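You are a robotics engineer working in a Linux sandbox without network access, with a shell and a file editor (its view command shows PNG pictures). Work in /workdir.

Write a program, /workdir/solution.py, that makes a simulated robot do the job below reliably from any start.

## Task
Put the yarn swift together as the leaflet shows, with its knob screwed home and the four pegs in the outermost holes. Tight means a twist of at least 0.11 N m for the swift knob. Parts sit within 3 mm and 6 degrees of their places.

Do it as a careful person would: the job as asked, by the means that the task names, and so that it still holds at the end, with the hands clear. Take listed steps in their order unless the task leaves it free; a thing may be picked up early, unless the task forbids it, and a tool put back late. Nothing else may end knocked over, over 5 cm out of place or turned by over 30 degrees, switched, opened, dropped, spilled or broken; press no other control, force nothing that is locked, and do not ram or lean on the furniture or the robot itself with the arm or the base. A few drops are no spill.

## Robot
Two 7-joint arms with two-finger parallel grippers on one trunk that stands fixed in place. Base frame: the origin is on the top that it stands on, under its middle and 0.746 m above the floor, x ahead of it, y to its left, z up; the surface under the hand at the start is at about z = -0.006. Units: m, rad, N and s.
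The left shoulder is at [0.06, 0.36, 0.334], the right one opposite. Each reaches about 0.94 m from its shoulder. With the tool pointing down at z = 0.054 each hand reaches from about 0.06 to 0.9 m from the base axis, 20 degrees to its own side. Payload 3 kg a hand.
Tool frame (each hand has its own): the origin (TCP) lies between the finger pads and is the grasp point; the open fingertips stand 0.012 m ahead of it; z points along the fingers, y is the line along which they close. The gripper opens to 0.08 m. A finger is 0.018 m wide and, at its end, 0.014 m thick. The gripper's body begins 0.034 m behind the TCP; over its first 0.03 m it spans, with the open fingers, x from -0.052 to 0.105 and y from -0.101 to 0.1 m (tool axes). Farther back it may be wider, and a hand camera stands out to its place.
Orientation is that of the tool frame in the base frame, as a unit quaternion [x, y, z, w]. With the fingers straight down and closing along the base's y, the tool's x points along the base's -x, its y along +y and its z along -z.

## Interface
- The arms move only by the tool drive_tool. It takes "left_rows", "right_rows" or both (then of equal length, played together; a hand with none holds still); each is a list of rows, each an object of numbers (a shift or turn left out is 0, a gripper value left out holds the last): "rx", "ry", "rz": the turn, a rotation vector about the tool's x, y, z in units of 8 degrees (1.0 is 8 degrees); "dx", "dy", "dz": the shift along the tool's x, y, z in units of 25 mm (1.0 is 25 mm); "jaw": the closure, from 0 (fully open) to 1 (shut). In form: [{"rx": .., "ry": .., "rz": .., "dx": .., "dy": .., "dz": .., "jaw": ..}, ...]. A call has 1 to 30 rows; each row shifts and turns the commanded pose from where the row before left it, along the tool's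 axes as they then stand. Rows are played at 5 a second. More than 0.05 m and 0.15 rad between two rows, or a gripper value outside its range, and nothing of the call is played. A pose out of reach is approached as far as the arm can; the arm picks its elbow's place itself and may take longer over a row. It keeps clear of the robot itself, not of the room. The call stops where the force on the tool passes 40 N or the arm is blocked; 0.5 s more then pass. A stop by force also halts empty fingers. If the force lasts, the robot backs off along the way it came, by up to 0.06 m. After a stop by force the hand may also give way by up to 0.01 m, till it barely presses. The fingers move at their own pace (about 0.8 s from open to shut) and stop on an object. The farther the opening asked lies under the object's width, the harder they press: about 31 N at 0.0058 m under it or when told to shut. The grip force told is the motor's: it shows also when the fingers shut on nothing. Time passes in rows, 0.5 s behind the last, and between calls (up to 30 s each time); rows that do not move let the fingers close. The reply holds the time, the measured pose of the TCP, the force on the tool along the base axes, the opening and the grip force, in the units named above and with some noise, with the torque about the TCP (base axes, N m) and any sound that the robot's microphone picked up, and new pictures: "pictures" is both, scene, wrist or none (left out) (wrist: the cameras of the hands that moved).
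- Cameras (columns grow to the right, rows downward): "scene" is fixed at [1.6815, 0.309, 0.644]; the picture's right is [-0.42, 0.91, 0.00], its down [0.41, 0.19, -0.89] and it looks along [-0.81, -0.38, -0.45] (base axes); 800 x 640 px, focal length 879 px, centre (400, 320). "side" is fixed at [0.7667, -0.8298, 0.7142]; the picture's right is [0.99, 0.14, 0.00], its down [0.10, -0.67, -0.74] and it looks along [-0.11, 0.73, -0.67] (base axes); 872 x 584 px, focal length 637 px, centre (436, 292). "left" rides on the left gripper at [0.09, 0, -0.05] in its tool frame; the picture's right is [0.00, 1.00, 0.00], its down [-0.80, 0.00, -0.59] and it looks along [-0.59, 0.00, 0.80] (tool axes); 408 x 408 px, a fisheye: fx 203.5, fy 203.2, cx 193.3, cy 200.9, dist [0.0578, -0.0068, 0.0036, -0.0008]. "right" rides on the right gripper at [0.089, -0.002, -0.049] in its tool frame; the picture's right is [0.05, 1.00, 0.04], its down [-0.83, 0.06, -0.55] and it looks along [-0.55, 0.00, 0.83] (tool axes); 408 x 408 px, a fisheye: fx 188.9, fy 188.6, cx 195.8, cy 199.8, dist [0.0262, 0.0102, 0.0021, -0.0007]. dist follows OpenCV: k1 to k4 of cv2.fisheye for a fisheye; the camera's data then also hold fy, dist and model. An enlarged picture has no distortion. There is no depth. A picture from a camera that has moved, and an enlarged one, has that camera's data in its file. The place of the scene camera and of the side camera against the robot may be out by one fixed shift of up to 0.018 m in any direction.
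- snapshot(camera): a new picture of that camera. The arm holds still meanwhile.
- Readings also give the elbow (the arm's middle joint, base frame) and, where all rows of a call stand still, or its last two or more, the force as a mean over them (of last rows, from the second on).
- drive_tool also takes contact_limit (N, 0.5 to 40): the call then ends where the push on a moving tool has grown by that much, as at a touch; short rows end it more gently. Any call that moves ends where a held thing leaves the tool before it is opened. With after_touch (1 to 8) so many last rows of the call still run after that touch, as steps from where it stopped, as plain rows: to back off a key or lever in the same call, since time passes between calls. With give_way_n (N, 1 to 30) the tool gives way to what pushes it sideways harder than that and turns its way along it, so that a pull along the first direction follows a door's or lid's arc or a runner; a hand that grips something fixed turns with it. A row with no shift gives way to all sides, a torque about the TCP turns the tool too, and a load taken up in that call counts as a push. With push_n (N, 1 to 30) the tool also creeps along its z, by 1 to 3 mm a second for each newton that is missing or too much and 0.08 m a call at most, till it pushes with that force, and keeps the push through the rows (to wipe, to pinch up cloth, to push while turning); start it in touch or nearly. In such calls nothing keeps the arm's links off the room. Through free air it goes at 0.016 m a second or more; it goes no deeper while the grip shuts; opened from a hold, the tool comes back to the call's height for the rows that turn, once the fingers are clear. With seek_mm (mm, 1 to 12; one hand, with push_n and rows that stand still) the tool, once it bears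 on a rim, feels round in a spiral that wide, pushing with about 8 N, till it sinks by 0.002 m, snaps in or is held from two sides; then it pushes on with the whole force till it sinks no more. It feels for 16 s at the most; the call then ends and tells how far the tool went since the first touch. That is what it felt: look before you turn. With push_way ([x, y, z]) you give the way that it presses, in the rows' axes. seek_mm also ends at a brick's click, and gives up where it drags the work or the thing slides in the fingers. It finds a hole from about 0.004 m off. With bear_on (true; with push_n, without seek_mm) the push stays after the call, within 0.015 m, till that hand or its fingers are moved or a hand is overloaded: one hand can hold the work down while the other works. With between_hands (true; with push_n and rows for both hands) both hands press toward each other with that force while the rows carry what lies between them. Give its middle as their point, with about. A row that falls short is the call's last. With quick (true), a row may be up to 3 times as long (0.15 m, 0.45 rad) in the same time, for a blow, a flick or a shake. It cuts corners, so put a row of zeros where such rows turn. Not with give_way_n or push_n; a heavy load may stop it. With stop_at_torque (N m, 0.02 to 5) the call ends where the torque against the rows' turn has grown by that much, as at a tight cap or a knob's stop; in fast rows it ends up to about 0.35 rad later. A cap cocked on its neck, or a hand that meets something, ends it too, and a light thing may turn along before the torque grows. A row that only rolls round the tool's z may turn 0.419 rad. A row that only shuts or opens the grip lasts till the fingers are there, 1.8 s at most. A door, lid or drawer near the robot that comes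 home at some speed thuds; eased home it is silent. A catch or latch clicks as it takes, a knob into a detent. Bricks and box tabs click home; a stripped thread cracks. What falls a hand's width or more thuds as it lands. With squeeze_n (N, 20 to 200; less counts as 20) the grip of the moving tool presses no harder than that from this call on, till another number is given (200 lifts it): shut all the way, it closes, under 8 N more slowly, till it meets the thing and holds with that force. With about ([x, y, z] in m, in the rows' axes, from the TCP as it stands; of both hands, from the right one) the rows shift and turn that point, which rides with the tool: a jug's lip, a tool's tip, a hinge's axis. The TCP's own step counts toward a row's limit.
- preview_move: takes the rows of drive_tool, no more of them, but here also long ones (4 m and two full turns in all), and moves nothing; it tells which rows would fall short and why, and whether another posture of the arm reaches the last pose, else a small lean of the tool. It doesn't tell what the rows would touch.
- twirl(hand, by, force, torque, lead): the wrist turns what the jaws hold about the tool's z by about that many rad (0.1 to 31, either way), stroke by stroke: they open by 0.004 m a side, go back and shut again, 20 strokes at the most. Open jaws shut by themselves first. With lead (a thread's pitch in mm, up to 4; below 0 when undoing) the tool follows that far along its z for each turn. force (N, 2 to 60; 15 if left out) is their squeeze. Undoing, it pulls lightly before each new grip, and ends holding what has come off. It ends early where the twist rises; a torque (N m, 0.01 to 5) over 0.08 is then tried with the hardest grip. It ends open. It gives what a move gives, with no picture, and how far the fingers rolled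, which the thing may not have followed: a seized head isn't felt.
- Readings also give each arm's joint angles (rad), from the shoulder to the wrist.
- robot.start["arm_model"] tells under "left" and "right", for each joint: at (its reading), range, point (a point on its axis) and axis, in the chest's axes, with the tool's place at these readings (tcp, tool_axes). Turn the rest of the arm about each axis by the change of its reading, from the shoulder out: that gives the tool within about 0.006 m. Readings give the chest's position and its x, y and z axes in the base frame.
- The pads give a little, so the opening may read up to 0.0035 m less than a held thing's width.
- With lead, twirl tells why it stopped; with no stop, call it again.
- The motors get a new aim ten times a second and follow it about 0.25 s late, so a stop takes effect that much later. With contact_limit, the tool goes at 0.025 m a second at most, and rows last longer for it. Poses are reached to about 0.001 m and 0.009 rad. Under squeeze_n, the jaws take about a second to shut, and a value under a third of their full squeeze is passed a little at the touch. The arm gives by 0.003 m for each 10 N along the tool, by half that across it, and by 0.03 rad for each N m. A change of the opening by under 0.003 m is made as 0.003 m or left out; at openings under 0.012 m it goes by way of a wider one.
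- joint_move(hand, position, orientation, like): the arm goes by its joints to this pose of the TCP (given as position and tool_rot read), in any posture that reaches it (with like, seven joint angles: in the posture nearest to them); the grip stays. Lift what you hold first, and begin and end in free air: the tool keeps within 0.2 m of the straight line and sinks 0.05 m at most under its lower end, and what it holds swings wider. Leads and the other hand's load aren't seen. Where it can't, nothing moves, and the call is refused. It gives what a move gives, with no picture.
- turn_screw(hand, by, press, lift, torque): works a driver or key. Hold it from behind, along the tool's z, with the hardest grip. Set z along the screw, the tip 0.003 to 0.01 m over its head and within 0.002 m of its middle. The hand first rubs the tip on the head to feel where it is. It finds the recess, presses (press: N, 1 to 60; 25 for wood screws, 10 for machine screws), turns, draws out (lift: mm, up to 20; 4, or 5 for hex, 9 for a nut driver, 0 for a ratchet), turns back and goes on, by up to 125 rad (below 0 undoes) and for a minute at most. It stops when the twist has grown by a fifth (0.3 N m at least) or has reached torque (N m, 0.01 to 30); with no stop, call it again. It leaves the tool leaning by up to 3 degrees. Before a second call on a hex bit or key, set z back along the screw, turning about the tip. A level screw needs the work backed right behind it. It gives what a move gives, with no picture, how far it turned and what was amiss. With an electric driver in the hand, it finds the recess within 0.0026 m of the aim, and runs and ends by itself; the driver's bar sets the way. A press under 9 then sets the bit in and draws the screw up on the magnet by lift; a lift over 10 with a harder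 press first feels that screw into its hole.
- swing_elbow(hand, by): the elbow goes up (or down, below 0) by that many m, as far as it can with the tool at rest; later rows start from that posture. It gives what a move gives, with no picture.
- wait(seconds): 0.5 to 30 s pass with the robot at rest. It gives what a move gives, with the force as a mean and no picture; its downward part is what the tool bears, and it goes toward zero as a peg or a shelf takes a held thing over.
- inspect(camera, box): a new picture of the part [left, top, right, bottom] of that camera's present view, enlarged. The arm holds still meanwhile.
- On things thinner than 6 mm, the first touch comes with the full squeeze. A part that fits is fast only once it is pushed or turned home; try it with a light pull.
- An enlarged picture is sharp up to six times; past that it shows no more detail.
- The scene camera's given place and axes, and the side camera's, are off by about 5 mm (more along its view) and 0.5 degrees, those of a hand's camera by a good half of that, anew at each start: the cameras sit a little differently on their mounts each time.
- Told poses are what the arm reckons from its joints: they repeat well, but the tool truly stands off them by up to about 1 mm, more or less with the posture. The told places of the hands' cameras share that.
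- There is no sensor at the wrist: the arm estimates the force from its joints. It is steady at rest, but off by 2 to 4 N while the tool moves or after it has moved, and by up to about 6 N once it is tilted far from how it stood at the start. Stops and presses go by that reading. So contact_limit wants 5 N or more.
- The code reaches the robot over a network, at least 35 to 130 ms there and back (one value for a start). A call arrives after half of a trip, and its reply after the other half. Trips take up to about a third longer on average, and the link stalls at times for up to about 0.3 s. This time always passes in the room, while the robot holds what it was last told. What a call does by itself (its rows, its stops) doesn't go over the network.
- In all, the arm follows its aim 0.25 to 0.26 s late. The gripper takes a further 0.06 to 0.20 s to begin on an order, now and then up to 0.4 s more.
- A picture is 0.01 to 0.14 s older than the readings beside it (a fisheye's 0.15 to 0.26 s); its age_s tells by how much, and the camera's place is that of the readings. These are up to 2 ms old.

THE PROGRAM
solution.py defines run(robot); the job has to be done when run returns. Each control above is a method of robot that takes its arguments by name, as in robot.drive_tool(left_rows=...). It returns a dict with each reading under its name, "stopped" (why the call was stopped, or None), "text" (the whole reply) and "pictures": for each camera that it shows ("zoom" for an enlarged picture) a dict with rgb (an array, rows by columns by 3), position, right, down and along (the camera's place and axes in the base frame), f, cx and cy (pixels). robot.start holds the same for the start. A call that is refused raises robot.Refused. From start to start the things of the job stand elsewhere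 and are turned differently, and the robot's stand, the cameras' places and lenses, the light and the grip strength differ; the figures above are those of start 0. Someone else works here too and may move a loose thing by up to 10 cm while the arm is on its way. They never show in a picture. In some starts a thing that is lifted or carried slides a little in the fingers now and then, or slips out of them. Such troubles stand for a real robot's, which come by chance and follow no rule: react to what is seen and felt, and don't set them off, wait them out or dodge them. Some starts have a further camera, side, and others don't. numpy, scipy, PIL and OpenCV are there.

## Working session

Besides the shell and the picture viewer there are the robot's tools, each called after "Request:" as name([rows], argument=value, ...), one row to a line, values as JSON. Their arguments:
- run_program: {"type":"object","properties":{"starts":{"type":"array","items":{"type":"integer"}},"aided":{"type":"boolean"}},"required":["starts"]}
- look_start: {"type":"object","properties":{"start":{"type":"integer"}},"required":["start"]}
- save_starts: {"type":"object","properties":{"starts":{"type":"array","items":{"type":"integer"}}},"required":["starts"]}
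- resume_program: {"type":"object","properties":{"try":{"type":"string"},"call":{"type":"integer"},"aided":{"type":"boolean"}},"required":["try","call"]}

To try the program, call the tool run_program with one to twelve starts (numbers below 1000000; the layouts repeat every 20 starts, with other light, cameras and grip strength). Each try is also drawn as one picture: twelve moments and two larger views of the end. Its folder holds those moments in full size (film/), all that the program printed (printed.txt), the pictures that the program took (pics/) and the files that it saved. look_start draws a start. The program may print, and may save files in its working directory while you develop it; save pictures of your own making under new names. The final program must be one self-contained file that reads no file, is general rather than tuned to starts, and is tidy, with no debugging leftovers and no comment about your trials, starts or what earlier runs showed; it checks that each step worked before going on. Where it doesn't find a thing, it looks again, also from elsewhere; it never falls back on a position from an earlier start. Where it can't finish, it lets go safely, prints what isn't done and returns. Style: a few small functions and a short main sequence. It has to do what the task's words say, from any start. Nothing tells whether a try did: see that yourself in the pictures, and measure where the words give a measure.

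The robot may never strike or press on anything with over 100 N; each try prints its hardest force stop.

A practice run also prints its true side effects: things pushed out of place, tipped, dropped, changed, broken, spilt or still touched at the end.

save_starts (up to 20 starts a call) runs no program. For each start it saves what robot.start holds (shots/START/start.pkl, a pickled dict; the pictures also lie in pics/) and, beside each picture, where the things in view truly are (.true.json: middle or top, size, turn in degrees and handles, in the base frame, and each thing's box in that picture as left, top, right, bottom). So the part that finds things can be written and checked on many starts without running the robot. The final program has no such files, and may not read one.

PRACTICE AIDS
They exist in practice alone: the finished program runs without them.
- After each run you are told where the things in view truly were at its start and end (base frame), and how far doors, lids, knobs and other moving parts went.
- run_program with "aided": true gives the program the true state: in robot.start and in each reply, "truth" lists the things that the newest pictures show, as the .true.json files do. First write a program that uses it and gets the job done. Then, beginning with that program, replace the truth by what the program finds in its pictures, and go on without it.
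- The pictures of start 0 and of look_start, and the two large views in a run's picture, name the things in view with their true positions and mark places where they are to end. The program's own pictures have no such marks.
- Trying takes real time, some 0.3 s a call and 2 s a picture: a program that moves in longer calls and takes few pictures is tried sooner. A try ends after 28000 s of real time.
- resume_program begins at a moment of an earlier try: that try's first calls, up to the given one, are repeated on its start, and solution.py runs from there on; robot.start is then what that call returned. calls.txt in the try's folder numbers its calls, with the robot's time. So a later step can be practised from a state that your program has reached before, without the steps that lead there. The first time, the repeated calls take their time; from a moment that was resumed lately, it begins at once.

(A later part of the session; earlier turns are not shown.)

View /workdir/runs/044_start617/film.png

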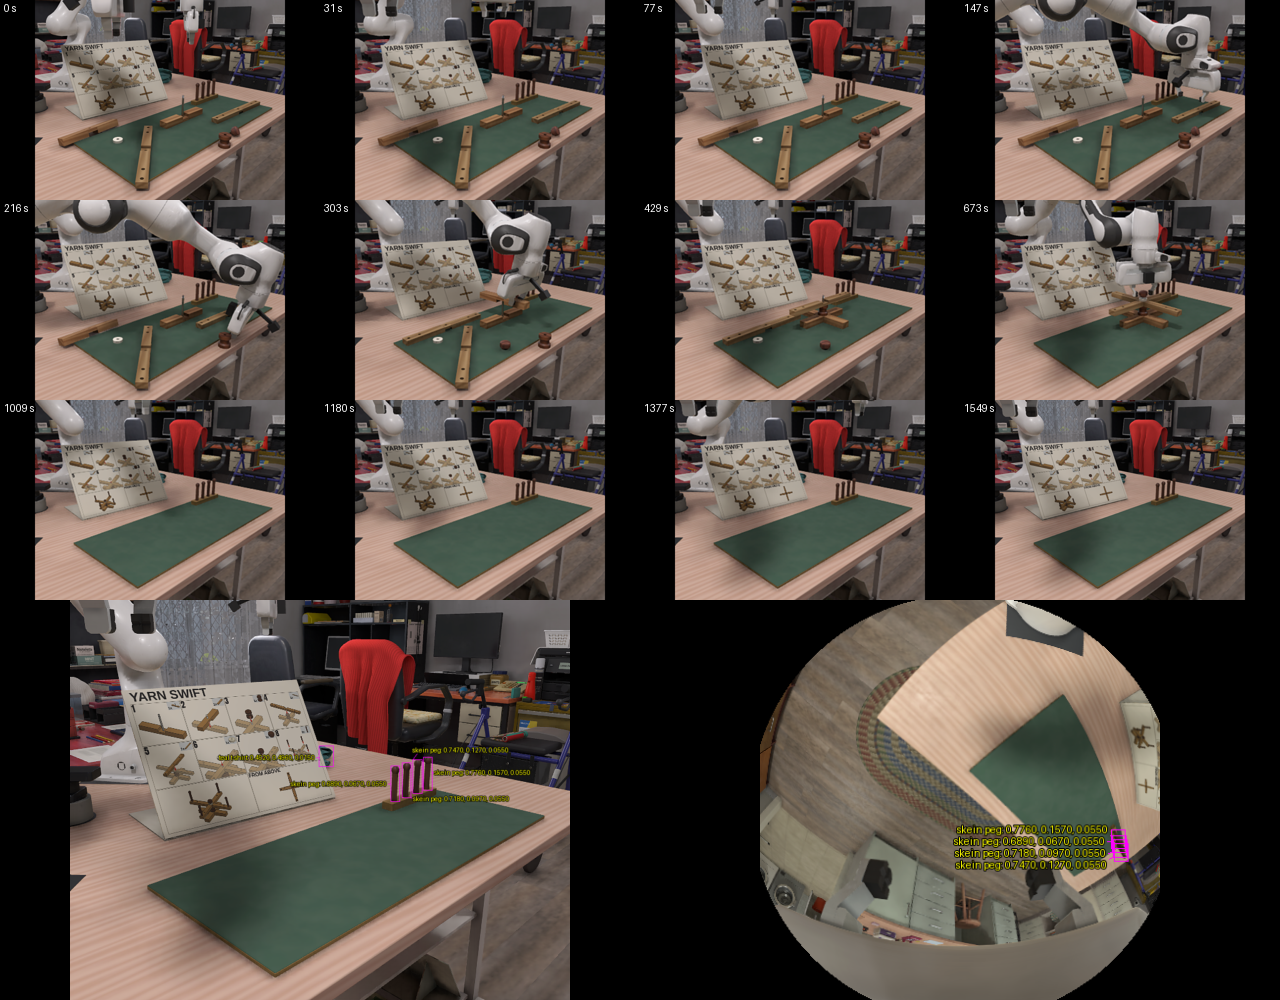

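```bash
cd /workdir && cat src/90_job.py src/80_moves.py
```

```text
# ---------------------------------------------------------------- the job

TIGHT = 0.2


def is_seated(part, seat):
    """Whether a part is level and right down in its seat; the spindle or a hole centres it."""
    error = inv(pose_of(seat)) @ part.pose
    if norm(error[:2, 3]) > 10 * MM:
        return False
    if part.kind is KNOB:
        return abs(error[2, 3]) < 12 * MM
    twist = wrap(heading(error[:3, 0]), np.pi) if part.kind in BARS else 0
    level = error[2, 2] > np.cos(4 * DEG)
    return level and -3 * MM < error[2, 3] < 2.3 * MM and abs(twist) < 4 * DEG


def get_at(bench, part):
    """The hand that can take a part, once it is drawn in or what is in its way is moved."""
    if hand := bench.holder(part) or taker(bench, part, bench.others(part)):
        return hand
    if part.kind in BARS and not taker(bench, part, []):
        draw_nearer(bench, part)
        raise Trouble(f"the {part.kind.name} had to be drawn nearer")
    if crowd := crowd_round(bench, part):
        for other in crowd:
            move_aside(bench, other)
    elif way := way_to_uncover(bench, part):
        move_swift(bench, *way)
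    return taker(bench, part, bench.others(part))


def move_aside(bench, part):
    """Move a part to a spot that it can be mounted from, if a hand can."""
    hand = get_at(bench, part)
    spot = hand and spot_aside(bench, part, hand)
    return spot and transfer(bench, part, spot)


def make_way(bench):
    """Move the parts that would be under the swift or out of reach when their turn comes."""
    for part in sorted(bench.loose(*STACK, PEG), key=lambda part: not bench.holder(part)):
        if bench.holder(part) and part.kind is bench.due:
            return
        if bench.holder(part) or not is_handy(bench, part, part.pose):
            move_aside(bench, part)


def mount_next(bench):
    """Put a part of the kind that is due into its seat; False if no hand can."""
    def effort(part, seat):
        return 0 if is_stuck(part, seat) else best_plan(bench, part, seat).cost

    kind, seats, parts = bench.due, open_seats(bench, bench.due), bench.next_parts()
    for seat in sorted(seats, key=lambda seat: not any(is_stuck(part, seat) for part in parts)):
        part = min(parts, key=lambda part: effort(part, seat))
        if part.kind is kind and (is_seated(part, seat) or transfer(bench, part, seat)):
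            if not is_seated(part, seat):
                raise Trouble(f"the {kind.name} does not sit right")
            bench.swift.append(part)
            return True
    return False


def run_down(bench, hand):
    """Twirl the knob down its thread until it is felt and seen to bear on the ring."""
    foot, knob = bench.mounted(FOOT, KNOB)
    grasp = shift(-knob.centre) @ hand.aim
    for _ in range(10):
        at_seat = hand.twirl(10)
        hand.rest()
        if not measure_swift(bench, hand, knob, 2 * MM, TWIRLED):
            raise Trouble("the knob is not where it was")
        wound = rotvec_of(inv(grasp) @ hand.aim)[2]
        hand.drive(shift(knob.centre) @ grasp @ turn(wrap(wound, KNOB.period) * Z))
        if at_seat and foot.local(knob.pose[:3, 3])[2] < KNOB_HOME + 2:
            return
    raise Trouble("the knob does not run down its thread")


def twist_knob(hand):
    """Turn the knob on a little, bearing down so that the feet stay; the twist that it took."""
    height = hand.tool[2, 3]
    hand.set_gap(0)
    hand.play([{}] * 6 + [{"rz": 0.5 / 8}] * 10, push_n=5)
    loaded = hand.reading("moment")[2]
    hand.set_gap(hand.gap + 0.012)
    twist, hand.aim = loaded - hand.reading("moment")[2], hand.tool
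    hand.drive(above(hand.aim, height - hand.aim[2, 3]))
    return twist


def screw_home(bench):
    """Run the knob down, then tighten it until the last four twists average high enough."""
    arm, knob = bench.mounted(UPPER_ARM, KNOB)
    plan = approach(bench, knob, seat_of(bench, KNOB))
    if plan is NO_PLAN:
        raise Trouble("the knob cannot be reached")
    reach_for(knob, plan)
    run_down(bench, plan.hand)
    twists = []
    while sum(twists[-4:]) < 4 * TIGHT:
        if len(twists) == 20:
            raise Trouble("the knob does not get tight")
        twists.append(twist_knob(plan.hand))
    bench.tight = True
    let_go(plan.hand, STANDOFF)
    if not measure_swift(bench, plan.hand, arm, turns=TWIRLED):
        raise Trouble("the swift has turned with its knob")


def check_result(bench):
    """See that all pegs are still in their places, and line the arms up with the feet."""
    foot, arm = bench.mounted(FOOT, LOWER_ARM)
    for _ in range(3):
        hand = review_swift(bench)
        for peg in bench.mounted(PEG):
            if not measure(bench, peg, hand.look_at(peg), SLIDE, SPIN):
                bench.forget(peg)
                raise Trouble("a peg has left its place")
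        askew = wrap(heading(foot.axes[:, 0]) - heading(arm.axes[:, 0]), np.pi)
        if abs(askew) < 3 * DEG:
            return
        move_swift(bench, np.zeros(3), askew)
    raise Trouble("the arms do not stay in line with the feet")


def give_up_on(bench, part):
    """Put a part back if it is held, so that it is looked for and taken anew."""
    if hand := bench.holder(part):
        put_back(bench, hand)
    bench.forget(part)
    raise Trouble(f"no hand can bring the {part.kind.name} to its place")


def assemble(bench, attempt):
    if not bench.swift:
        get_bearings(bench, 0.4 * np.sin(2 * attempt))
    if any(hand.load for hand in bench.hands):
        along = bench.board.local(bench.swift[0].centre)[0] * MM
        locate_swift(bench, survey(bench, (along - 0.08, along + 0.08))[0])
    else:
        take_stock(bench)
    while len(bench.mounted(PEG)) < 4:
        if bench.due in BARS:
            make_way(bench)
        if bench.due is PEG and not bench.tight:
            screw_home(bench)
        if mount_next(bench):
            continue
        if not (move_aside(bench, bench.next_parts()[0]) and mount_next(bench)):
            give_up_on(bench, bench.next_parts()[0])
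    check_result(bench)


def back_off(bench):
    """Draw the hands up from the work, leaving behind anything but a known load."""
    for hand in bench.hands:
        hand.rest()
        hand.mishaps.append(hand.aim)
        with suppress(Trouble):
            if hand.load:
                check_load(bench, hand)
        if hand.aim[2, 3] < 0.2:
            if not hand.load:
                hand.set_gap(hand.gap + 0.012)
            hand.drive(above(hand.aim, LIFT), 0.06)


def finish(bench):
    """Put back what is still held, or else set it down below, and take the hands away."""
    for hand in bench.hands:
        with suppress(Trouble, bench.robot.Refused):
            if hand.load:
                put_back(bench, hand)
        with suppress(Trouble):
            bench.park(hand)
        if hand.load:
            hand.drive(above(hand.aim, -hand.aim[2, 3]), 0.025, contact_limit=TOUCH)
            let_go(hand, 0.25)


def run(robot):
    bench = Bench(robot)
    for attempt in range(20):
        try:
            assemble(bench, attempt)
            print("The swift is assembled, with its knob tight and four pegs in the outer holes.")
            break
        except (Trouble, robot.Refused) as trouble:
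            print(f"Looking again, as {trouble}.")
            back_off(bench)
    else:
        undone = [kind.name for kind in STACK[max(len(bench.swift), 1):]]
        undone += ["tightening"] * (not bench.tight) + ["peg"] * (4 - len(bench.mounted(PEG)))
        print("Not done:", ", ".join(undone or ["the last check"]))
    finish(bench)


# ---------------------------------------------------------------- handling parts

TOUCH = 7


def confirm(bench, hand, part):
    """Measure a part from where the hand is, and return the pictures; forget it if it is gone."""
    hand.rest()
    views = hand.look_at(part, 0.008)
    if not measure(bench, part, views):
        if part not in bench.swift:
            bench.forget(part)
        raise Trouble(f"the {part.kind.name} is not where it was")
    return views


def approach(bench, part, seat):
    """Bring a hand over a part and measure it there; the plan for taking it, or NO_PLAN."""
    plan = best_plan(bench, part, seat)
    for _ in range(4):
        if plan is NO_PLAN or plan.hand.load:
            return plan
        hand = plan.hand
        bench.travel(hand, above(part.pose @ plan.grip, STANDOFF))
        lay_down(bench, part, confirm(bench, hand, part))
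        grasp, obstacles = part.pose @ plan.grip, bench.obstacles(part)
        if approach_cost(hand, grasp, jaw_gap(part), STANDOFF, obstacles, np.inf) == np.inf:
            plan = best_plan(bench, part, seat)
        elif distance(above(grasp, STANDOFF), hand.aim) < 0.008:
            return plan
    return NO_PLAN


def reach_for(part, plan):
    """Lower the open fingers round a part."""
    hand, grasp = plan.hand, part.pose @ plan.grip
    hand.set_gap(jaw_gap(part))
    hand.drive(shift(0.05 * unit(Z - grasp[2, 1] * grasp[:3, 1])) @ grasp)
    hand.drive(grasp, 0.025, contact_limit=TOUCH)
    if distance(hand.tool, grasp) > 2.5 * MM:
        raise Trouble(f"the fingers met something beside the {part.kind.name}")


def take(bench, part, plan):
    """Grip a part, once the camera has seen that it is still between the fingers."""
    hand = plan.hand
    reach_for(part, plan)
    confirm(bench, hand, part)
    hand.set_gap(0)
    if abs(hand.gap - part.kind.width * part.scale * MM) > 3.5 * MM:
        raise Trouble(f"the fingers missed the {part.kind.name}")
    hand.load, hand.grip, hand.source = part, plan.grip, hand.aim


def let_go(hand, rise):
    hand.set_gap(hand.gap + 0.012)
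    hand.load = None
    hand.drive(above(hand.aim, rise), 0.08)
    hand.rest()


def put_back(bench, hand):
    """Set the load down by touch where it was taken from."""
    part = hand.load
    bench.travel(hand, above(hand.source, LIFT))
    hand.drive(hand.source, 0.02, contact_limit=TOUCH)
    let_go(hand, LIFT)
    bench.forget(part)


def check_load(bench, hand):
    part = hand.load
    if hand.gap < 0.6 * part.kind.width * MM:
        hand.load = None
        bench.forget(part)
        raise Trouble(f"the {part.kind.name} slipped out of the fingers")


def measure_load(bench, hand):
    """Measure how the held part sits in the fingers."""
    hand.rest()
    check_load(bench, hand)
    part = hand.load
    views = hand.look_at(part)
    if not measure(bench, part, views):
        views = hand.look_at(part, 0.025)
        slides = (shift(6 * MM * (x * X + z * Z)) @ turn(12 * DEG * pitch * Y)
                  for x, z, pitch in RANDOM.normal(size=(60, 3)))
        part.pose = best_fit(fit(part.at(hand.tool @ slide @ inv(hand.grip)), views)
                             for slide in slides).part.pose
        if not measure(bench, part, views):
            put_back(bench, hand)
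            raise Trouble(f"the {part.kind.name} sat badly in the fingers")
    hand.grip = inv(part.pose) @ views[0].tool


def measure_swift(bench, hand, part, shifts=SLIDE, turns=SPIN):
    """Measure one part of the swift, and move the others along with it."""
    before = part.at(part.pose)
    if not measure(bench, part, hand.look_at(part), shifts, turns):
        return False
    for other in bench.swift:
        if other is not part:
            turning = part.kind in (FOOT, CROSS) or part.kind in ARMS and other.kind in (*ARMS, PEG)
            other.pose = level_move(before, part, turning) @ other.pose
    return True


def landmark(bench, seat):
    """What to measure the swift by while a part is in a seat, where it may hide the spindle."""
    return bench.mounted(*BARS)[-1] if seat.anchor.kind is FOOT else seat.anchor


def review_swift(bench):
    """Measure the arms, and how the feet are turned under them, from above; the hand that did."""
    feet = bench.mounted(FOOT, CROSS)
    hand = bench.nearest_hand(feet[0].centre)
    go_to_view(bench, hand, feet[0].centre, 0.3)
    in_place = measure_swift(bench, hand, bench.mounted(FOOT, LOWER_ARM)[-1])
    views, others = [hand.look(feet[0].point(20 * Z), 0.12)], bench.others(*feet)
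    found = best_fit(fit(foot.at(foot.pose @ turn(yaw * DEG * Z)), views, others, SLIDE, SPIN)
                     for foot in feet for yaw in range(-40, 41, 5))
    if not in_place or found.support < 0.55:
        raise Trouble("the swift is not where it was")
    change = level_move(bench.mounted(found.part.kind)[0], found.part)
    for foot in feet:
        foot.pose = change @ foot.pose
    return hand


def tool_at_seat(hand, seat):
    """The nearest tool pose at which the load is in its seat."""
    period = hand.load.kind.period
    twist = heading((inv(pose_of(seat)) @ hand.load.pose)[:3, 0])
    return pose_of(seat) @ turn((twist - wrap(twist, period) if period else twist) * Z) @ hand.grip


def sight_seat(bench, hand, seat, hover):
    """Measure the load and the swift from a pose where the one does not hide the other."""
    inward = np.sign(hover[:3, 1] @ (hand.shoulder - hover[:3, 3])) * Y
    obstacles = bench.obstacles(hand.load)
    for aside in (55, 85, -55) if hand.load.kind in BARS and seat.anchor else (0, 35, -35):
        tool = hover @ shift(aside * MM * inward)
        if aside and (hand.arm.solve(tool) is None or obstacles.laden_room(hand, tool) < 5 * MM):
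            continue
        bench.travel(hand, tool)
        measure_load(bench, hand)
        if not seat.anchor or measure_swift(bench, hand, seat.anchor):
            return
    raise Trouble("the swift is not where it was")


def carry(bench, hand, seat):
    """Lift the load, and bring it over a seat by what the camera sees of both."""
    part, height = hand.load, hover_height(seat)
    if distance(hand.aim, hand.source) < 0.01:
        hand.drive(above(hand.aim, LIFT), 0.06)
    check_load(bench, hand)
    seated = part.at(pose_of(seat))
    cost, spin = best_spin(hand, seated, hand.grip, height, bench.obstacles(part), np.inf)
    if cost == np.inf:
        raise Trouble(f"the {part.kind.name} cannot be put there as it is held")
    sight_seat(bench, hand, seat, above(seated.pose @ spin @ hand.grip, height))
    hand.drive(above(tool_at_seat(hand, seat), height - 0.015))


def wiggle_past(hand, seat, ledge, misses):
    goal, wiggle = tool_at_seat(hand, seat), (0.7 + 0.3 * misses) * MM
    hand.drive(above(goal, ledge + 3 * MM), 0.025, contact_limit=TOUCH)
    hand.drive(above(goal, max(ledge - 4 * MM, 0)), 0.002, wiggle, contact_limit=TOUCH)


def height_over(seat, part):
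    return part.pose[2, 3] - pose_of(seat)[2, 3]


def lower_past(bench, hand, seat, ledge):
    """Lower the load past a height at which it may catch; while it does, ease off and aim anew."""
    through = max(ledge - 2 * MM, (1.3 if hand.load.kind is KNOB else 4) * MM)
    for misses in range(6):
        wiggle_past(hand, seat, ledge, misses)
        measure_load(bench, hand)
        if height_over(seat, hand.load) < through:
            return
        hand.drive(above(hand.aim, 4 * MM))
        hand.rest()
        measure_swift(bench, hand, landmark(bench, seat))
        hand.drive(above(tool_at_seat(hand, seat), height_over(seat, hand.load)), 0.005)
    raise Trouble(f"the {hand.load.kind.name} keeps catching")


def twist_down(hand, seat, depth):
    """Twist a peg to and fro down its snug hole. As the arms tip under it, the hand goes
    that far past the seat and comes back."""
    goal, hole = tool_at_seat(hand, seat), pose_of(seat)[:3, 3]
    heights = np.arange(hand.aim[2, 3] - goal[2, 3], -depth, -0.3 * MM)
    hand.follow([turn_about(hole, 10 * DEG * np.sin(row * np.pi / 4) * Z) @ above(goal, height)
                 for row, height in enumerate(heights)], contact_limit=10)
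    hand.drive(above(goal, max(hand.aim[2, 3] - goal[2, 3], 0)), 0.01)
    hand.rest()


def press_home(bench, hand, seat):
    """Press a peg in until the camera sees its shoulder on the arm."""
    peg, mouth = hand.load, seat.ledges[0]
    if not is_stuck(peg, seat):
        wiggle_past(hand, seat, mouth, 0)
    for misses in range(4):
        twist_down(hand, seat, (12 + 2 * misses) * peg.scale * MM)
        check_load(bench, hand)
        views, tipped = hand.look_at(peg), seat.anchor.at(seat.anchor.pose)
        measure(bench, peg, views)
        hand.grip = inv(peg.pose) @ views[0].tool
        tipped = best_fit(fit(tipped, views, [peg], reach * MM) for reach in (2, 4, 8)).part
        proud = (inv(tipped.pose @ seat.place) @ peg.pose)[2, 3]
        if proud < 1.5 * MM:
            return
        if proud > mouth - 2 * MM:
            hand.drive(above(tool_at_seat(hand, seat), mouth + 0.01), 0.02)
            raise Trouble("the peg missed its hole")


def put_in(bench, hand, seat):
    if not seat.anchor:
        hand.drive(tool_at_seat(hand, seat), 0.012, contact_limit=TOUCH)
        hand.rest()
    elif hand.load.kind is PEG:
        press_home(bench, hand, seat)
    else:
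        for ledge in (*seat.ledges, 0):
            lower_past(bench, hand, seat, ledge)
        if hand.load.kind is KNOB:
            hand.twirl(7)


def is_stuck(part, seat):
    return part.kind is PEG and distance(part.pose, pose_of(seat)) < 0.014


def transfer(bench, part, seat):
    """Take a part, put it in a seat and measure it there; False if that is out of reach."""
    plan = approach(bench, part, seat)
    if plan is NO_PLAN:
        return False
    hand = plan.hand
    if not hand.load:
        take(bench, part, plan)
    if not is_stuck(part, seat):
        carry(bench, hand, seat)
    put_in(bench, hand, seat)
    let_go(hand, max(hover_height(seat), STANDOFF))
    if seat.anchor:
        measure_swift(bench, hand, landmark(bench, seat))
    turns = TWIRLED if part.kind is KNOB else 5 * DEG
    if not measure(bench, part, hand.look_at(part), turns=turns):
        bench.forget(part)
        raise Trouble(f"the {part.kind.name} did not stay where it was put")
    return True


def move_swift(bench, offset, angle):
    """Grip a mounted bar, and so slide the swift over the board and turn its arms."""
    handle = bar_to_move_by(bench, offset, angle)
    if not handle or (plan := approach(bench, *handle)) is NO_PLAN:
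        raise Trouble("no hand can get at the swift")
    hand, bar = plan.hand, handle[0]
    reach_for(bar, plan)
    hand.set_gap(0)
    hand.follow([shift(share * offset) @ turn_about(bar.centre, share * angle * Z) @ hand.aim
                 for share in np.linspace(0, 1, 30)], contact_limit=15)
    for part, moved in zip(bench.swift, moved_swift(bench, offset, angle)):
        part.pose = moved.pose
    let_go(hand, LIFT)
    review_swift(bench)


def draw_nearer(bench, bar):
    """Hook an open finger behind a bar that lies too far off, near one end, and pull it in."""
    def way(hand, x, yaw, pitch):
        frame = shift(bar.point([x, 0, 19])) @ turn((heading(bar.axes[:, 0]) + yaw * DEG) * Z)
        pull = shift(0.05 * np.sign(bar.local(hand.shoulder)[1]) * bar.axes[:, 1] * [1, 1, 0])
        return [place @ turn(share * pitch * DEG * Y) @ POINT_DOWN
                for place, share in ((frame, 1), (pull @ frame, 0.75))]

    def cost(option):
        return sum(approach_cost(option[0], tool, OPEN, HOVER, obstacles, np.inf)
                   for tool in way(*option))

    end, obstacles = bar.shape.bounds[1, 0] - 43, bench.obstacles(bar)
    yaws = (-145, -140, -40, -35, 35, 40, 140, 145)
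    best = min(itertools.product(bench.hands, (-end, end), yaws, np.arange(-45, 46, 2.5)), key=cost)
    hand = best[0]
    if cost(best) == np.inf:
        raise Trouble(f"no hand can get at the {bar.kind.name}")
    bench.travel(hand, above(way(*best)[0], STANDOFF))
    hand.set_gap(OPEN)
    lay_down(bench, bar, confirm(bench, hand, bar))
    hooked, pulled = way(*best)
    if hand.drive(hooked, 0.025, contact_limit=TOUCH):
        hand.drive(pulled, 0.025, contact_limit=TOUCH)
    let_go(hand, STANDOFF)
    bench.forget(bar)
```

```bash
cd /workdir && cat src/40_hand.py src/50_bench.py src/70_plan.py
```

```text
# ---------------------------------------------------------------- the arms

class Trouble(Exception):
    """A step did not go as planned."""


POINT_DOWN = turn(np.pi * Y)
OPEN = 0.08
ROW_KEYS = ("dx", "dy", "dz", "rx", "ry", "rz")


class Kinematics:
    """One arm's joints, from the model that the robot tells."""

    def __init__(self, model, chest):
        self.zero, self.limits = np.array(model["at"]), np.array(model["range"])
        self.points, self.axes = np.add(model["point"], chest), unit(np.array(model["axis"]))
        self.tool = shift(np.add(model["tcp"], chest))
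        self.tool[:3, :3] = Rotation.from_matrix(np.transpose(model["tool_axes"])).as_matrix()
        self.parking = self.points[0] * [1, 1.5, 0] + [0.31, 0, 0.38]

    def forward(self, joints):
        """The tool's pose and every joint's point and axis."""
        pose, points, axes = np.eye(4), [], []
        for point, axis, angle in zip(self.points, self.axes, joints - self.zero):
            points.append(apply(pose, point))
            axes.append(pose[:3, :3] @ axis)
            pose = pose @ turn_about(point, axis * angle)
        return pose @ self.tool, np.array(points), np.array(axes)

    def skeleton(self, joints):
        """Points along the links, and along the bow that the forearm makes on its inner side."""
        _, points, axes = self.forward(joints)
        inward = -np.sign(self.points[0, 1] * self.axes[5, 1]) * axes[5]
        bow = [points[5] + 0.075 * inward, points[[3, 5]].mean(0) + 0.06 * inward, points[3]]
        line = np.vstack([points[1:6], *bow])
        return np.linspace(line[:-1], line[1:], 10).reshape(-1, 3)

    def to_wrist(self, tool):
        return tool[:3, 3] - 0.207 * tool[:3, 2] - self.points[0]

    def may_reach(self, goal):
        to_other_hand = self.parking * [1, -1, 1] - goal[:3, 3]
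        return norm(self.to_wrist(goal)) < 0.81 and norm(to_other_hand[:2]) > 0.24

    def solve(self, goal):
        """Joint angles with the elbow up and well inside all limits, or None."""
        if not self.may_reach(goal):
            return None
        joints = np.array([heading(self.to_wrist(goal)) * self.axes[0, 2], 0.4, 0, 1.8, 0, 0.95, 0])
        twist = rotvec_of(inv(self.forward(joints)[0]) @ goal)[2]
        joints[6] = twist * (self.axes[6] @ self.tool[:3, 2])
        for _ in range(14):
            pose, points, axes = self.forward(joints)
            miss = np.r_[goal[:3, 3] - pose[:3, 3], rotvec_of(goal @ inv(pose))]
            if norm(miss) < 1e-4:
                middle = self.limits[6].mean()
                joints[6] = middle + wrap(joints[6] - middle)
                return joints if self.room(joints) > 0 else None
            slopes = np.c_[np.cross(axes, pose[:3, 3] - points), axes].T
            slopes[:, 2] = 0
            step = slopes.T @ np.linalg.solve(slopes @ slopes.T + 1e-5 * np.eye(6), miss)
            joints = joints + step * min(1, 0.5 / abs(step).max())
        return None

    def room(self, joints):
        """How far the arm is from a joint limit, a straight elbow or a straight wrist."""
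        to_limit = np.minimum(joints - self.limits[:, 0], self.limits[:, 1] - joints).min()
        return min(to_limit - 0.04, joints[3] - 0.62, joints[5] - 0.1)


class Hand:
    """One arm with its gripper and camera."""

    def __init__(self, robot, side):
        self.robot, self.side, self.reply = robot, side, robot.start
        self.arm = Kinematics(robot.start["arm_model"][side], robot.start["chest position"])
        self.shoulder = self.arm.points[0]
        self.lens = robot.start["pictures"][side]
        self.mount = inv(self.tool) @ camera_pose(self.lens)
        self.told_mount = self.mount
        self.aim = self.tool
        self.load = self.grip = self.source = None
        self.mishaps = []

    def reading(self, name):
        return np.array(self.reply[f"{self.side}_{name}"])

    @property
    def tool(self):
        pose = shift(self.reading("position"))
        pose[:3, :3] = Rotation.from_quat(self.reading("tool_rot")).as_matrix()
        return pose

    @property
    def gap(self):
        return float(self.reading("finger_gap"))

    def play(self, rows, **options):
        self.reply = self.robot.drive_tool(**{self.side + "_rows": rows}, **options)
        if self.reply["stopped"]:
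            self.aim = self.tool
        return not self.reply["stopped"]

    def follow(self, poses, **options):
        """Go through poses, one to a row; False if the tool did not get to the last."""
        rows = []
        for pose in poses:
            way = inv(self.aim) @ pose
            step, twist = (way[:3, 3] / MM).round(1), (rotvec_of(way) / DEG).round(1)
            rows.append(dict(zip(ROW_KEYS, np.r_[step / 25, twist / 8].tolist())))
            self.aim = self.aim @ shift(step * MM) @ turn(twist * DEG)
        played = all(self.play(rows[i:i + 30], **options) for i in range(0, len(rows), 30))
        if played and distance(self.tool, self.aim) < 6 * MM:
            return True
        self.aim = self.tool
        return False

    def drive(self, goal, speed=0.12, wiggle=0.0, **options):
        """Go straight to a pose, wiggling sideways by about that much on the way."""
        way, twist = goal[:3, 3] - self.aim[:3, 3], rotvec_of(inv(self.aim) @ goal)
        count = int(max(norm(way) * 5 / speed, norm(twist) / 0.1)) + 1
        sideways = RANDOM.uniform(-wiggle, wiggle, (count - 1, 3)) * [1, 1, 0]
        poses = [shift(way * row / count + aside) @ self.aim @ turn(twist * row / count)
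                 for row, aside in enumerate(sideways, 1)]
        return self.follow(poses + [goal], **options)

    def twirl(self, angle):
        """Run a knob down its thread with a light grip; True once it has met its seat."""
        reply = self.robot.twirl(hand=self.side, by=angle, lead=1.2, force=8, torque=0.06)
        self.reply = self.robot.swing_elbow(hand=self.side, by=0.3)
        self.aim = self.tool
        return bool(reply["stopped"])

    def jump(self, goal, splits=2):
        """Go to a pose by the joints, in halves if the swing is too wide for one move."""
        joints = self.arm.solve(goal)
        if joints is None:
            raise Trouble(f"the {self.side} hand does not reach there")
        try:
            self.reply = self.robot.joint_move(
                hand=self.side, position=goal[:3, 3].tolist(), like=joints.tolist(),
                orientation=Rotation.from_matrix(goal[:3, :3]).as_quat().tolist())
        except self.robot.Refused as refusal:
            if not splits:
                raise Trouble(f"a move was refused ({refusal})") from None
            self.jump(self.arm.forward((self.reading("joint angles") + joints) / 2)[0], splits - 1)
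            return self.jump(goal, splits - 1)
        self.aim = self.tool if self.reply["stopped"] else goal
        if self.reply["stopped"]:
            raise Trouble(f"a move was stopped: {self.reply['stopped']}")

    def set_gap(self, gap):
        self.play([{"jaw": float(np.clip(1 - gap / OPEN, 0, 1))}])

    def rest(self):
        """Stand still for long enough that the next picture shows the arm at rest."""
        self.reply = self.robot.wait(seconds=0.5)
        if self.load:
            self.load.pose = self.tool @ inv(self.grip)

    def sees(self, point):
        return bool(project(self.lens, self.tool @ self.mount, point)[1])

    def look(self, point=None, radius=None):
        """A picture enlarged round a point, or the whole picture."""
        if point is None:
            picture = self.robot.snapshot(camera=self.side)["pictures"][self.side]
        else:
            camera = self.tool @ self.mount
            size = self.lens["rgb"].shape[0]
            middle = project(self.lens, camera, point)[0].clip(10, size - 10)
            half = max(size / 12, self.lens["f"] * np.arctan2(radius, norm(point - camera[:3, 3])))
            box = np.r_[middle - half, middle + half].clip(0, size)
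            picture = self.robot.inspect(camera=self.side, box=box.tolist())["pictures"]["zoom"]
        tool = camera_pose(picture) @ inv(self.told_mount)
        blockers = [Part(Kind("hand", Solid(hand_boxes(self.gap))), tool)]
        return View(picture, tool, self.mount, blockers)

    def look_at(self, part, margin=0.0):
        """Enlarged pictures of the nearest two of a part's marks that are in view."""
        marks = [(part.point([x, 0, z]), radius * MM + margin) for x, z, radius in part.kind.marks]
        marks.sort(key=lambda mark: (not self.sees(mark[0]), norm(mark[0] - self.tool[:3, 3])))
        return [self.look(*mark) for mark in marks[:2]]

    def calibrate_on_pads(self):
        """Correct the camera's told place by where it sees the open fingers."""
        views = [self.look(apply(self.tool, side * 0.046 * Y), 0.026) for side in (-1, 1)]
        fits = []
        for offset in itertools.product((-4 * MM, 0, 4 * MM), repeat=3):
            mount = shift(offset) @ self.told_mount
            found = fit(Part(PADS, views[0].tool), [View(v.picture, v.tool, mount) for v in views],
                        shifts=0, turns=0, mount=(2.5 * MM, 0.1 * DEG))
            fits.append((found.support, found.correction @ mount))
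        support, self.mount = max(fits, key=lambda pair: pair[0])
        return support > 0.65


# ---------------------------------------------------------------- the bench and the ways over it

CORNERS = np.array(list(itertools.product((0, 1), repeat=3)))
LIFT = 0.11


class Obstacles:
    """Things that the hands and their loads have to keep clear of."""

    def __init__(self, board, things):
        self.board = board
        self.cloud = np.vstack([board.pose[:3, 3] - Z] + [thing.cloud for thing in things])
        self.tree = KDTree(self.cloud)

    def floor(self, points):
        """The height of the board or of the table under each point."""
        beside = (abs(self.board.local(points)[..., :2]) > BOARD.shape.bounds[1, :2] + 3).any(-1)
        return self.board.pose[2, 3] + beside * BOARD.shape.bounds[0, 2] * self.board.scale * MM

    def room(self, pose, boxes):
        """How far boxes (mm) at a pose are from all things; zero if they reach the floor."""
        corners = apply(pose, MM * (boxes[:, :1] + CORNERS * (boxes[:, 1:] - boxes[:, :1])))
        if (corners[..., 2] < self.floor(corners) + 0.8 * MM).any():
            return 0.0
        points = apply(inv(pose), self.cloud) / MM
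        near = ((points > boxes.min((0, 1)) - 60) & (points < boxes.max((0, 1)) + 60)).all(1)
        return box_distance(points[near], boxes).min(initial=60) * MM

    def hand_room(self, tool, gap):
        return self.room(tool, np.concatenate([hand_boxes(gap), CAMERA_BOXES]))

    def part_room(self, part):
        return self.room(part.pose, part.shape.bounds[None] * part.scale)

    def lift_rooms(self, part):
        return [self.part_room(part.at(above(part.pose, height)))
                for height in np.arange(0.003, LIFT, 0.024)]

    def covers(self, part):
        """Whether a part that lies free would strike something when it is lifted."""
        rooms = self.lift_rooms(part)
        return rooms[0] > 0 and min(rooms) < min(3 * MM, 0.7 * rooms[0])

    def laden_room(self, hand, tool):
        load = [self.part_room(hand.load.at(tool @ inv(hand.grip)))] if hand.load else []
        return min([self.hand_room(tool, hand.gap)] + load)

    def arm_room(self, arm, joints):
        return self.tree.query(arm.skeleton(joints))[0].min() - 0.055


class Bench:
    """Both hands, and what is known of the things in front of them."""

    def __init__(self, robot):
        self.robot = robot
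        self.hands = [Hand(robot, side) for side in ("right", "left")]
        self.board = Part(BOARD, np.eye(4))
        self.things, self.swift, self.tight = [], [], False

    @property
    def due(self):
        """The kind of part that is to be mounted next."""
        return (*STACK[len(self.swift):], PEG)[0]

    def others(self, *parts):
        return [thing for thing in self.things if thing not in parts]

    def mounted(self, *kinds):
        return [part for part in self.swift if part.kind in kinds]

    def loose(self, *kinds):
        return [part for part in self.others(*self.swift) if part.kind in kinds]

    def next_parts(self):
        """What is held, or else the loose parts of the kind that is due."""
        return [hand.load for hand in self.hands if hand.load] or self.loose(self.due)

    def obstacles(self, *ignored):
        return Obstacles(self.board, self.others(*ignored))

    def holder(self, part):
        return next((hand for hand in self.hands if hand.load is part), None)

    def forget(self, part):
        self.things = self.others(part)
        self.swift = [other for other in self.swift if other is not part]

    def empty_hands(self):
        return [hand for hand in self.hands if not hand.load]

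    def nearest_hand(self, point):
        return min(self.empty_hands(), key=lambda hand: norm(point - hand.shoulder))

    def travel(self, hand, goal):
        """Bring a hand and its load to a pose, after the other hand has made way."""
        for other in self.hands:
            if other is not hand:
                self.park(other)
        self.fly(hand, goal)

    def park(self, hand):
        if norm(hand.aim[:3, 3] - hand.arm.parking) > 0.02:
            self.fly(hand, shift(hand.arm.parking) @ POINT_DOWN)

    def fly(self, hand, goal):
        """Go to a pose by the lowest of several ways that is clear."""
        obstacles = self.obstacles(hand.load)
        for height in (0, 0.17, 0.22, 0.27, 0.33, 0.39, 0.45):
            stops = [raised(hand, pose, height)
                     for pose in (hand.aim, goal) if pose[2, 3] < height - 0.02]
            if way_is_clear(hand, stops + [goal], obstacles):
                for stop in stops + [goal]:
                    hand.jump(stop)
                return
        raise Trouble(f"there is no clear way for the {hand.side} hand")


def raised(hand, pose, height):
    """The pose lifted to a height, and drawn in or turned until it is within reach."""
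    pose = above(pose, height - pose[2, 3])
    inward = unit((hand.shoulder - pose[:3, 3]) * [1, 1, 0])
    stops = (shift(inward * 0.02 * step) @ pose @ turn(spin * Z)
             for step in range(10) for spin in (0, 0.2, -0.2))
    return next((stop for stop in stops if hand.arm.solve(stop) is not None), pose)


def way_is_clear(hand, stops, obstacles):
    """Whether arm, hand and load keep their distance while the joints go through the stops."""
    def room(joints):
        return min(obstacles.laden_room(hand, hand.arm.forward(joints)[0]),
                   obstacles.arm_room(hand.arm, joints))

    postures = [hand.reading("joint angles")] + [hand.arm.solve(stop) for stop in stops]
    if any(joints is None for joints in postures):
        return False
    for start, end in zip(postures, postures[1:]):
        rooms = np.array([room(joints) for joints in
                          np.linspace(start, end, int(abs(end - start).max() / 0.05) + 4)])
        growth = 3 * MM * np.arange(len(rooms))
        needed = np.minimum(0.7 * rooms[0] + growth, 0.7 * rooms[-1] + growth[::-1])
        if (rooms < np.minimum(needed, 35 * MM)).any():
            return False
    return True


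def go_to_view(bench, hand, point, height, spin=0.0):
    """Bring a hand that high over a point, with its camera looking down at it on a slant."""
    facing = shift(point + height * Z) @ turn((heading(point - hand.shoulder) + spin) * Z)
    wanted = facing @ shift((0.07 - 0.4 * height) * X) @ POINT_DOWN
    outward = unit((point - hand.shoulder) * [1, 1, 0])
    obstacles = bench.obstacles(hand.load)
    for offset in sorted(np.arange(-0.3, 0.2, 0.02), key=abs):
        tool = shift(offset * outward) @ wanted
        if hand.arm.solve(tool) is not None and obstacles.laden_room(hand, tool) > 0.025:
            bench.travel(hand, tool)
            if not hand.load and hand.gap < 0.9 * OPEN:
                hand.set_gap(OPEN)
            return hand.rest()
    raise Trouble(f"the {hand.side} camera cannot get there")


# ---------------------------------------------------------------- choosing a grasp

Plan = namedtuple("Plan", "cost hand grip")
NO_PLAN = Plan(np.inf, None, None)
Seat = namedtuple("Seat", "place anchor ledges", defaults=(None, ()))
STANDOFF = 0.07
HOVER = 0.035


def seat_of(bench, kind, hole=0):
    """Where a part belongs: its pose in the frame of the part that it is placed by, and the
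    heights above that at which it may catch."""
    foot, size = bench.swift[0], bench.board.scale * MM
    ledges = [height * size for height in kind.ledges]
    across = turn((kind in (CROSS, UPPER_ARM)) * np.pi / 2 * Z)
    arms = bench.mounted(*ARMS)
    if kind is PEG and len(arms) == 2:
        place = np.array([OUTER_HOLE * (-1) ** (hole // 2), 0, PEG.seat - LOWER_ARM.seat])
        return Seat(shift(place * size), arms[hole % 2], ledges)
    if kind is UPPER_ARM and arms:
        return Seat(across, arms[0], ledges)
    return Seat(shift(kind.seat * size * Z) @ across, foot, ledges)


def pose_of(seat):
    return seat.anchor.pose @ seat.place if seat.anchor else seat.place


def open_seats(bench, kind):
    """The seat for a kind of part; for a peg the empty holes, the farthest from the rack first."""
    seats = [seat_of(bench, kind, hole) for hole in range(4 if kind is PEG else 1)]
    seats.sort(key=lambda seat: -distance(pose_of(seat), bench.loose(RACK)[0].pose))
    return [seat for seat in seats
            if all(distance(peg.pose, pose_of(seat)) > 0.06 for peg in bench.mounted(PEG))]


def hover_height(seat):
    return max(seat.ledges, default=0) + HOVER


def jaw_gap(part):
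    return (part.kind.width * part.scale + 13) * MM


def is_fallen(part):
    return part.kind not in BARS and part.axes[2, 2] < 0.8


def grasp_frames(part, floor):
    """Upright frames at a part's grasp points, in its own frame, each with its cost."""
    for x, z, cost in part.kind.grips:
        if not is_fallen(part):
            yield shift(np.array([x, 0, z]) * part.scale * MM), cost
            continue
        point = part.point([x, 0, z])
        point[2] = max(point[2], floor(point) + 16.5 * MM)
        along = inv(part.pose) @ shift(point) @ turn(heading(part.axes[:, 2]) * Z)
        for yaw in range(0, 360, 90 if part.kind is SPACER else 180):
            yield along @ turn(yaw * DEG * Z), cost


def holds(part, floor):
    """Tool poses on a part, in its frame, each with what speaks against it; the best first."""
    boxes = np.concatenate([hand_boxes(jaw_gap(part)), CAMERA_BOXES])
    options = []
    for (frame, cost), pitch in itertools.product(grasp_frames(part, floor), range(-60, 61, 15)):
        hold = frame @ turn(pitch * DEG * Y) @ POINT_DOWN
        if box_distance(part.at(inv(hold)).cloud / MM, boxes).min() > 2:
            options.append((cost + (pitch / 30) ** 2, hold))
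    return sorted(options, key=lambda option: option[0])


def suits_mounting(part, hold):
    """A part has to be held from above, near its middle, and the knob along its axis."""
    return hold[2, 2] < -np.cos((3 if part.kind is KNOB else 65) * DEG) and abs(hold[0, 3]) < 0.11


def approach_cost(hand, tool, gap, rise, obstacles, limit):
    """How tight it is to bring the hand straight down to a pose; infinite above the limit."""
    tools = [shift(height * Z) @ tool for height in np.linspace(0, rise, 4)]
    room = np.inf
    for pose in tools:
        room = min(room, obstacles.hand_room(pose, gap)) if hand.arm.may_reach(pose) else 0
        if room < 1.2 * MM or 12 * MM / (room + 3 * MM) > limit:
            return np.inf
    postures = [hand.arm.solve(pose) for pose in (tools[0], tools[-1])]
    if (any(joints is None for joints in postures)
            or obstacles.arm_room(hand.arm, postures[0]) < 0.015):
        return np.inf
    twist = abs(postures[0][6] - hand.arm.limits[6].mean())
    strain = 0.1 / (min(map(hand.arm.room, postures)) + 0.04) + 0.05 * twist
    return 12 * MM / (room + 3 * MM) + strain + sum(is_like(tool, pose) for pose in hand.mishaps)


def best_spin(hand, part, hold, rise, obstacles, limit):
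    """Among the turns that leave a part alike, the one that suits a hold best, and its cost."""
    best, period = (np.inf, np.eye(4)), part.kind.period or 15 * DEG
    for angle in np.arange(0, 2 * np.pi - 1e-6, period):
        spin = turn(angle * Z)
        cost = approach_cost(hand, part.pose @ spin @ hold, jaw_gap(part), rise, obstacles, limit)
        if cost < limit:
            best, limit = (cost, spin), cost
    return best


def plan_transfer(hands, part, seat, obstacles, limit=12.0):
    """The best way to take a part so that it can be lowered into a seat, or NO_PLAN."""
    def placing(hand, hold, limit):
        if seat.anchor and not suits_mounting(part, hold):
            return np.inf
        return best_spin(hand, seated, hold, hover_height(seat), obstacles, limit)[0]

    best, seated = NO_PLAN, part.at(pose_of(seat))
    for hand in hands:
        if hand.load is part:
            return Plan(0, hand, hand.grip) if placing(hand, hand.grip, limit) < limit else NO_PLAN
    if obstacles.covers(part):
        return NO_PLAN
    for (cost, hold), hand in itertools.product(holds(part, obstacles.floor), hands):
        if cost > limit - 0.6:
            break
        taking, spin = best_spin(hand, part, hold, STANDOFF, obstacles, limit - cost - 0.3)
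        cost += taking
        if cost < limit and (total := cost + placing(hand, hold, limit - cost)) < limit:
            best, limit = Plan(total, hand, spin @ hold), total
    return best


def best_plan(bench, part, seat):
    return plan_transfer(bench.hands, part, seat, bench.obstacles(part))


def taker(bench, part, things):
    """A hand that could pick a part up from among those things, or None."""
    return plan_transfer(bench.hands, part, Seat(part.pose), Obstacles(bench.board, things)).hand


def moved_swift(bench, offset, angle):
    """The parts of the swift as they would be with it shifted and its arms turned."""
    turning = shift(offset) @ turn_about(bench.swift[0].centre, angle * Z)
    return [part.at((turning if part.kind in (*ARMS, PEG) else shift(offset)) @ part.pose)
            for part in bench.swift]


def bar_to_move_by(bench, offset, angle):
    """A mounted bar by which the swift can be moved so, with its place afterwards; or None."""
    handles = bench.mounted(*ARMS) or bench.mounted(CROSS) * (not angle)
    for bar, moved in zip(bench.swift, moved_swift(bench, offset, angle)):
        seat = Seat(moved.pose)
        if bar in handles and best_plan(bench, bar, seat) is not NO_PLAN:
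            return bar, seat
    return None


def way_to_uncover(bench, part):
    """The least shift of the swift and turn of its arms that lets a hand at a part, or None."""
    def room(offset, angle):
        clouds = [other.cloud for other in moved_swift(bench, offset, angle)]
        clouds += [other.cloud + offset for other in parts_to_come(bench, RING)]
        return around.tree.query(np.vstack(clouds))[0].min()

    around, rest = bench.obstacles(*bench.swift), bench.others(part, *bench.swift)
    moves = itertools.product(np.arange(-4, 5) * 45, (-80, -40, 0, 40), (-45, -22, 0, 22, 45))
    for along, across, degrees in sorted(moves, key=norm)[1:]:
        offset, angle = bench.board.axes @ [along, across, 0] * MM, degrees * DEG
        if (np.all(abs(bench.board.local(bench.swift[0].centre + offset))[:2] < [290, 55])
                and all(room(share * offset, share * angle) > min(0.012, 0.5 * room(0 * offset, 0))
                        for share in (1, 0.75, 0.5, 0.25))
                and taker(bench, part, rest + moved_swift(bench, offset, angle))
                and bar_to_move_by(bench, offset, angle)):
            return offset, angle
    return None


def crowd_round(bench, part):
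    """The fewest loose parts that can and have to be moved to let a hand at a part."""
    movable = [other for other in bench.loose(*STACK) + bench.loose(PEG)
               if other is not part and taker(bench, other, bench.others(other))]
    crowds = (crowd for count in (1, 2) for crowd in itertools.combinations(movable, count))
    return next((crowd for crowd in crowds if taker(bench, part, bench.others(part, *crowd))), ())


def parts_to_come(bench, kind):
    """The parts that are still to be mounted before one of this kind, as they will sit."""
    earlier = itertools.takewhile(lambda other: other is not kind, STACK[len(bench.swift):])
    return [Part(other, pose_of(seat_of(bench, other)), bench.board.scale) for other in earlier]


def is_handy(bench, part, pose):
    """Whether a part at that pose is out of the swift's way and can be mounted in its turn."""
    to_come = parts_to_come(bench, part.kind)
    gone = bench.loose(*(other.kind for other in to_come))
    obstacles = Obstacles(bench.board, bench.others(part, *gone) + to_come)
    if min(Obstacles(bench.board, to_come).lift_rooms(part.at(pose))) < 6 * MM:
        return False
    return any(plan_transfer(bench.hands, part.at(pose), seat, obstacles, 7.0) is not NO_PLAN
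               for seat in open_seats(bench, part.kind))


def free_spots(bench, part, hand):
    """Poses in which a part could lie on the board, the roomiest and easiest for a hand first."""
    crowd = Obstacles(bench.board, bench.others(part) + parts_to_come(bench, RING))
    lying = resting(part.kind, 89 * DEG * (part.kind is PEG), part.scale).pose
    period = 360 if is_fallen(part) or part.kind is PEG else 180 if part.kind in BARS else 30
    spots = []
    for along, across, yaw in np.mgrid[-320:321:40, -112:113:28, 0:period:30].reshape(3, -1).T:
        place = shift((along * X + across * Y) * MM) @ turn(yaw * DEG * Z)
        spot = part.at(bench.board.pose @ place @ lying)
        room = crowd.part_room(spot.at(above(spot.pose, 3 * MM)))
        if room > 0.015 and np.mean(crowd.floor(spot.cloud) < bench.board.pose[2, 3] - MM) < 0.2:
            strain = (norm((spot.centre - hand.shoulder)[:2]) - 0.52) ** 2 + RANDOM.uniform(0, 0.01)
            spots.append((strain - min(crowd.lift_rooms(spot)), spot.pose))
    return [pose for _, pose in sorted(spots, key=lambda spot: spot[0])]


def spot_aside(bench, part, hand):
    """A free spot that a part can be moved to and mounted from, or None.

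    A fallen knob or spacer that cannot be stood up is let go leaning, to topple upright,
    or else is laid so that this can be done next.
    """
    def leaning(pose, degrees):
        return pose @ resting(part.kind, degrees * DEG, part.scale).pose

    def can_move(thing, pose):
        return plan_transfer(bench.hands, thing, Seat(pose), obstacles) is not NO_PLAN

    spots, obstacles = free_spots(bench, part, hand)[:90], bench.obstacles(part)
    for lean in (0, 30, 90, 110) if is_fallen(part) and part.kind is not PEG else (0,):
        for pose in spots:
            if (can_move(part, leaning(pose, lean)) and is_handy(bench, part, pose)
                    and (lean != 90 or can_move(part.at(leaning(pose, 90)), leaning(pose, 30)))):
                return Seat(leaning(pose, lean))
    return None
```

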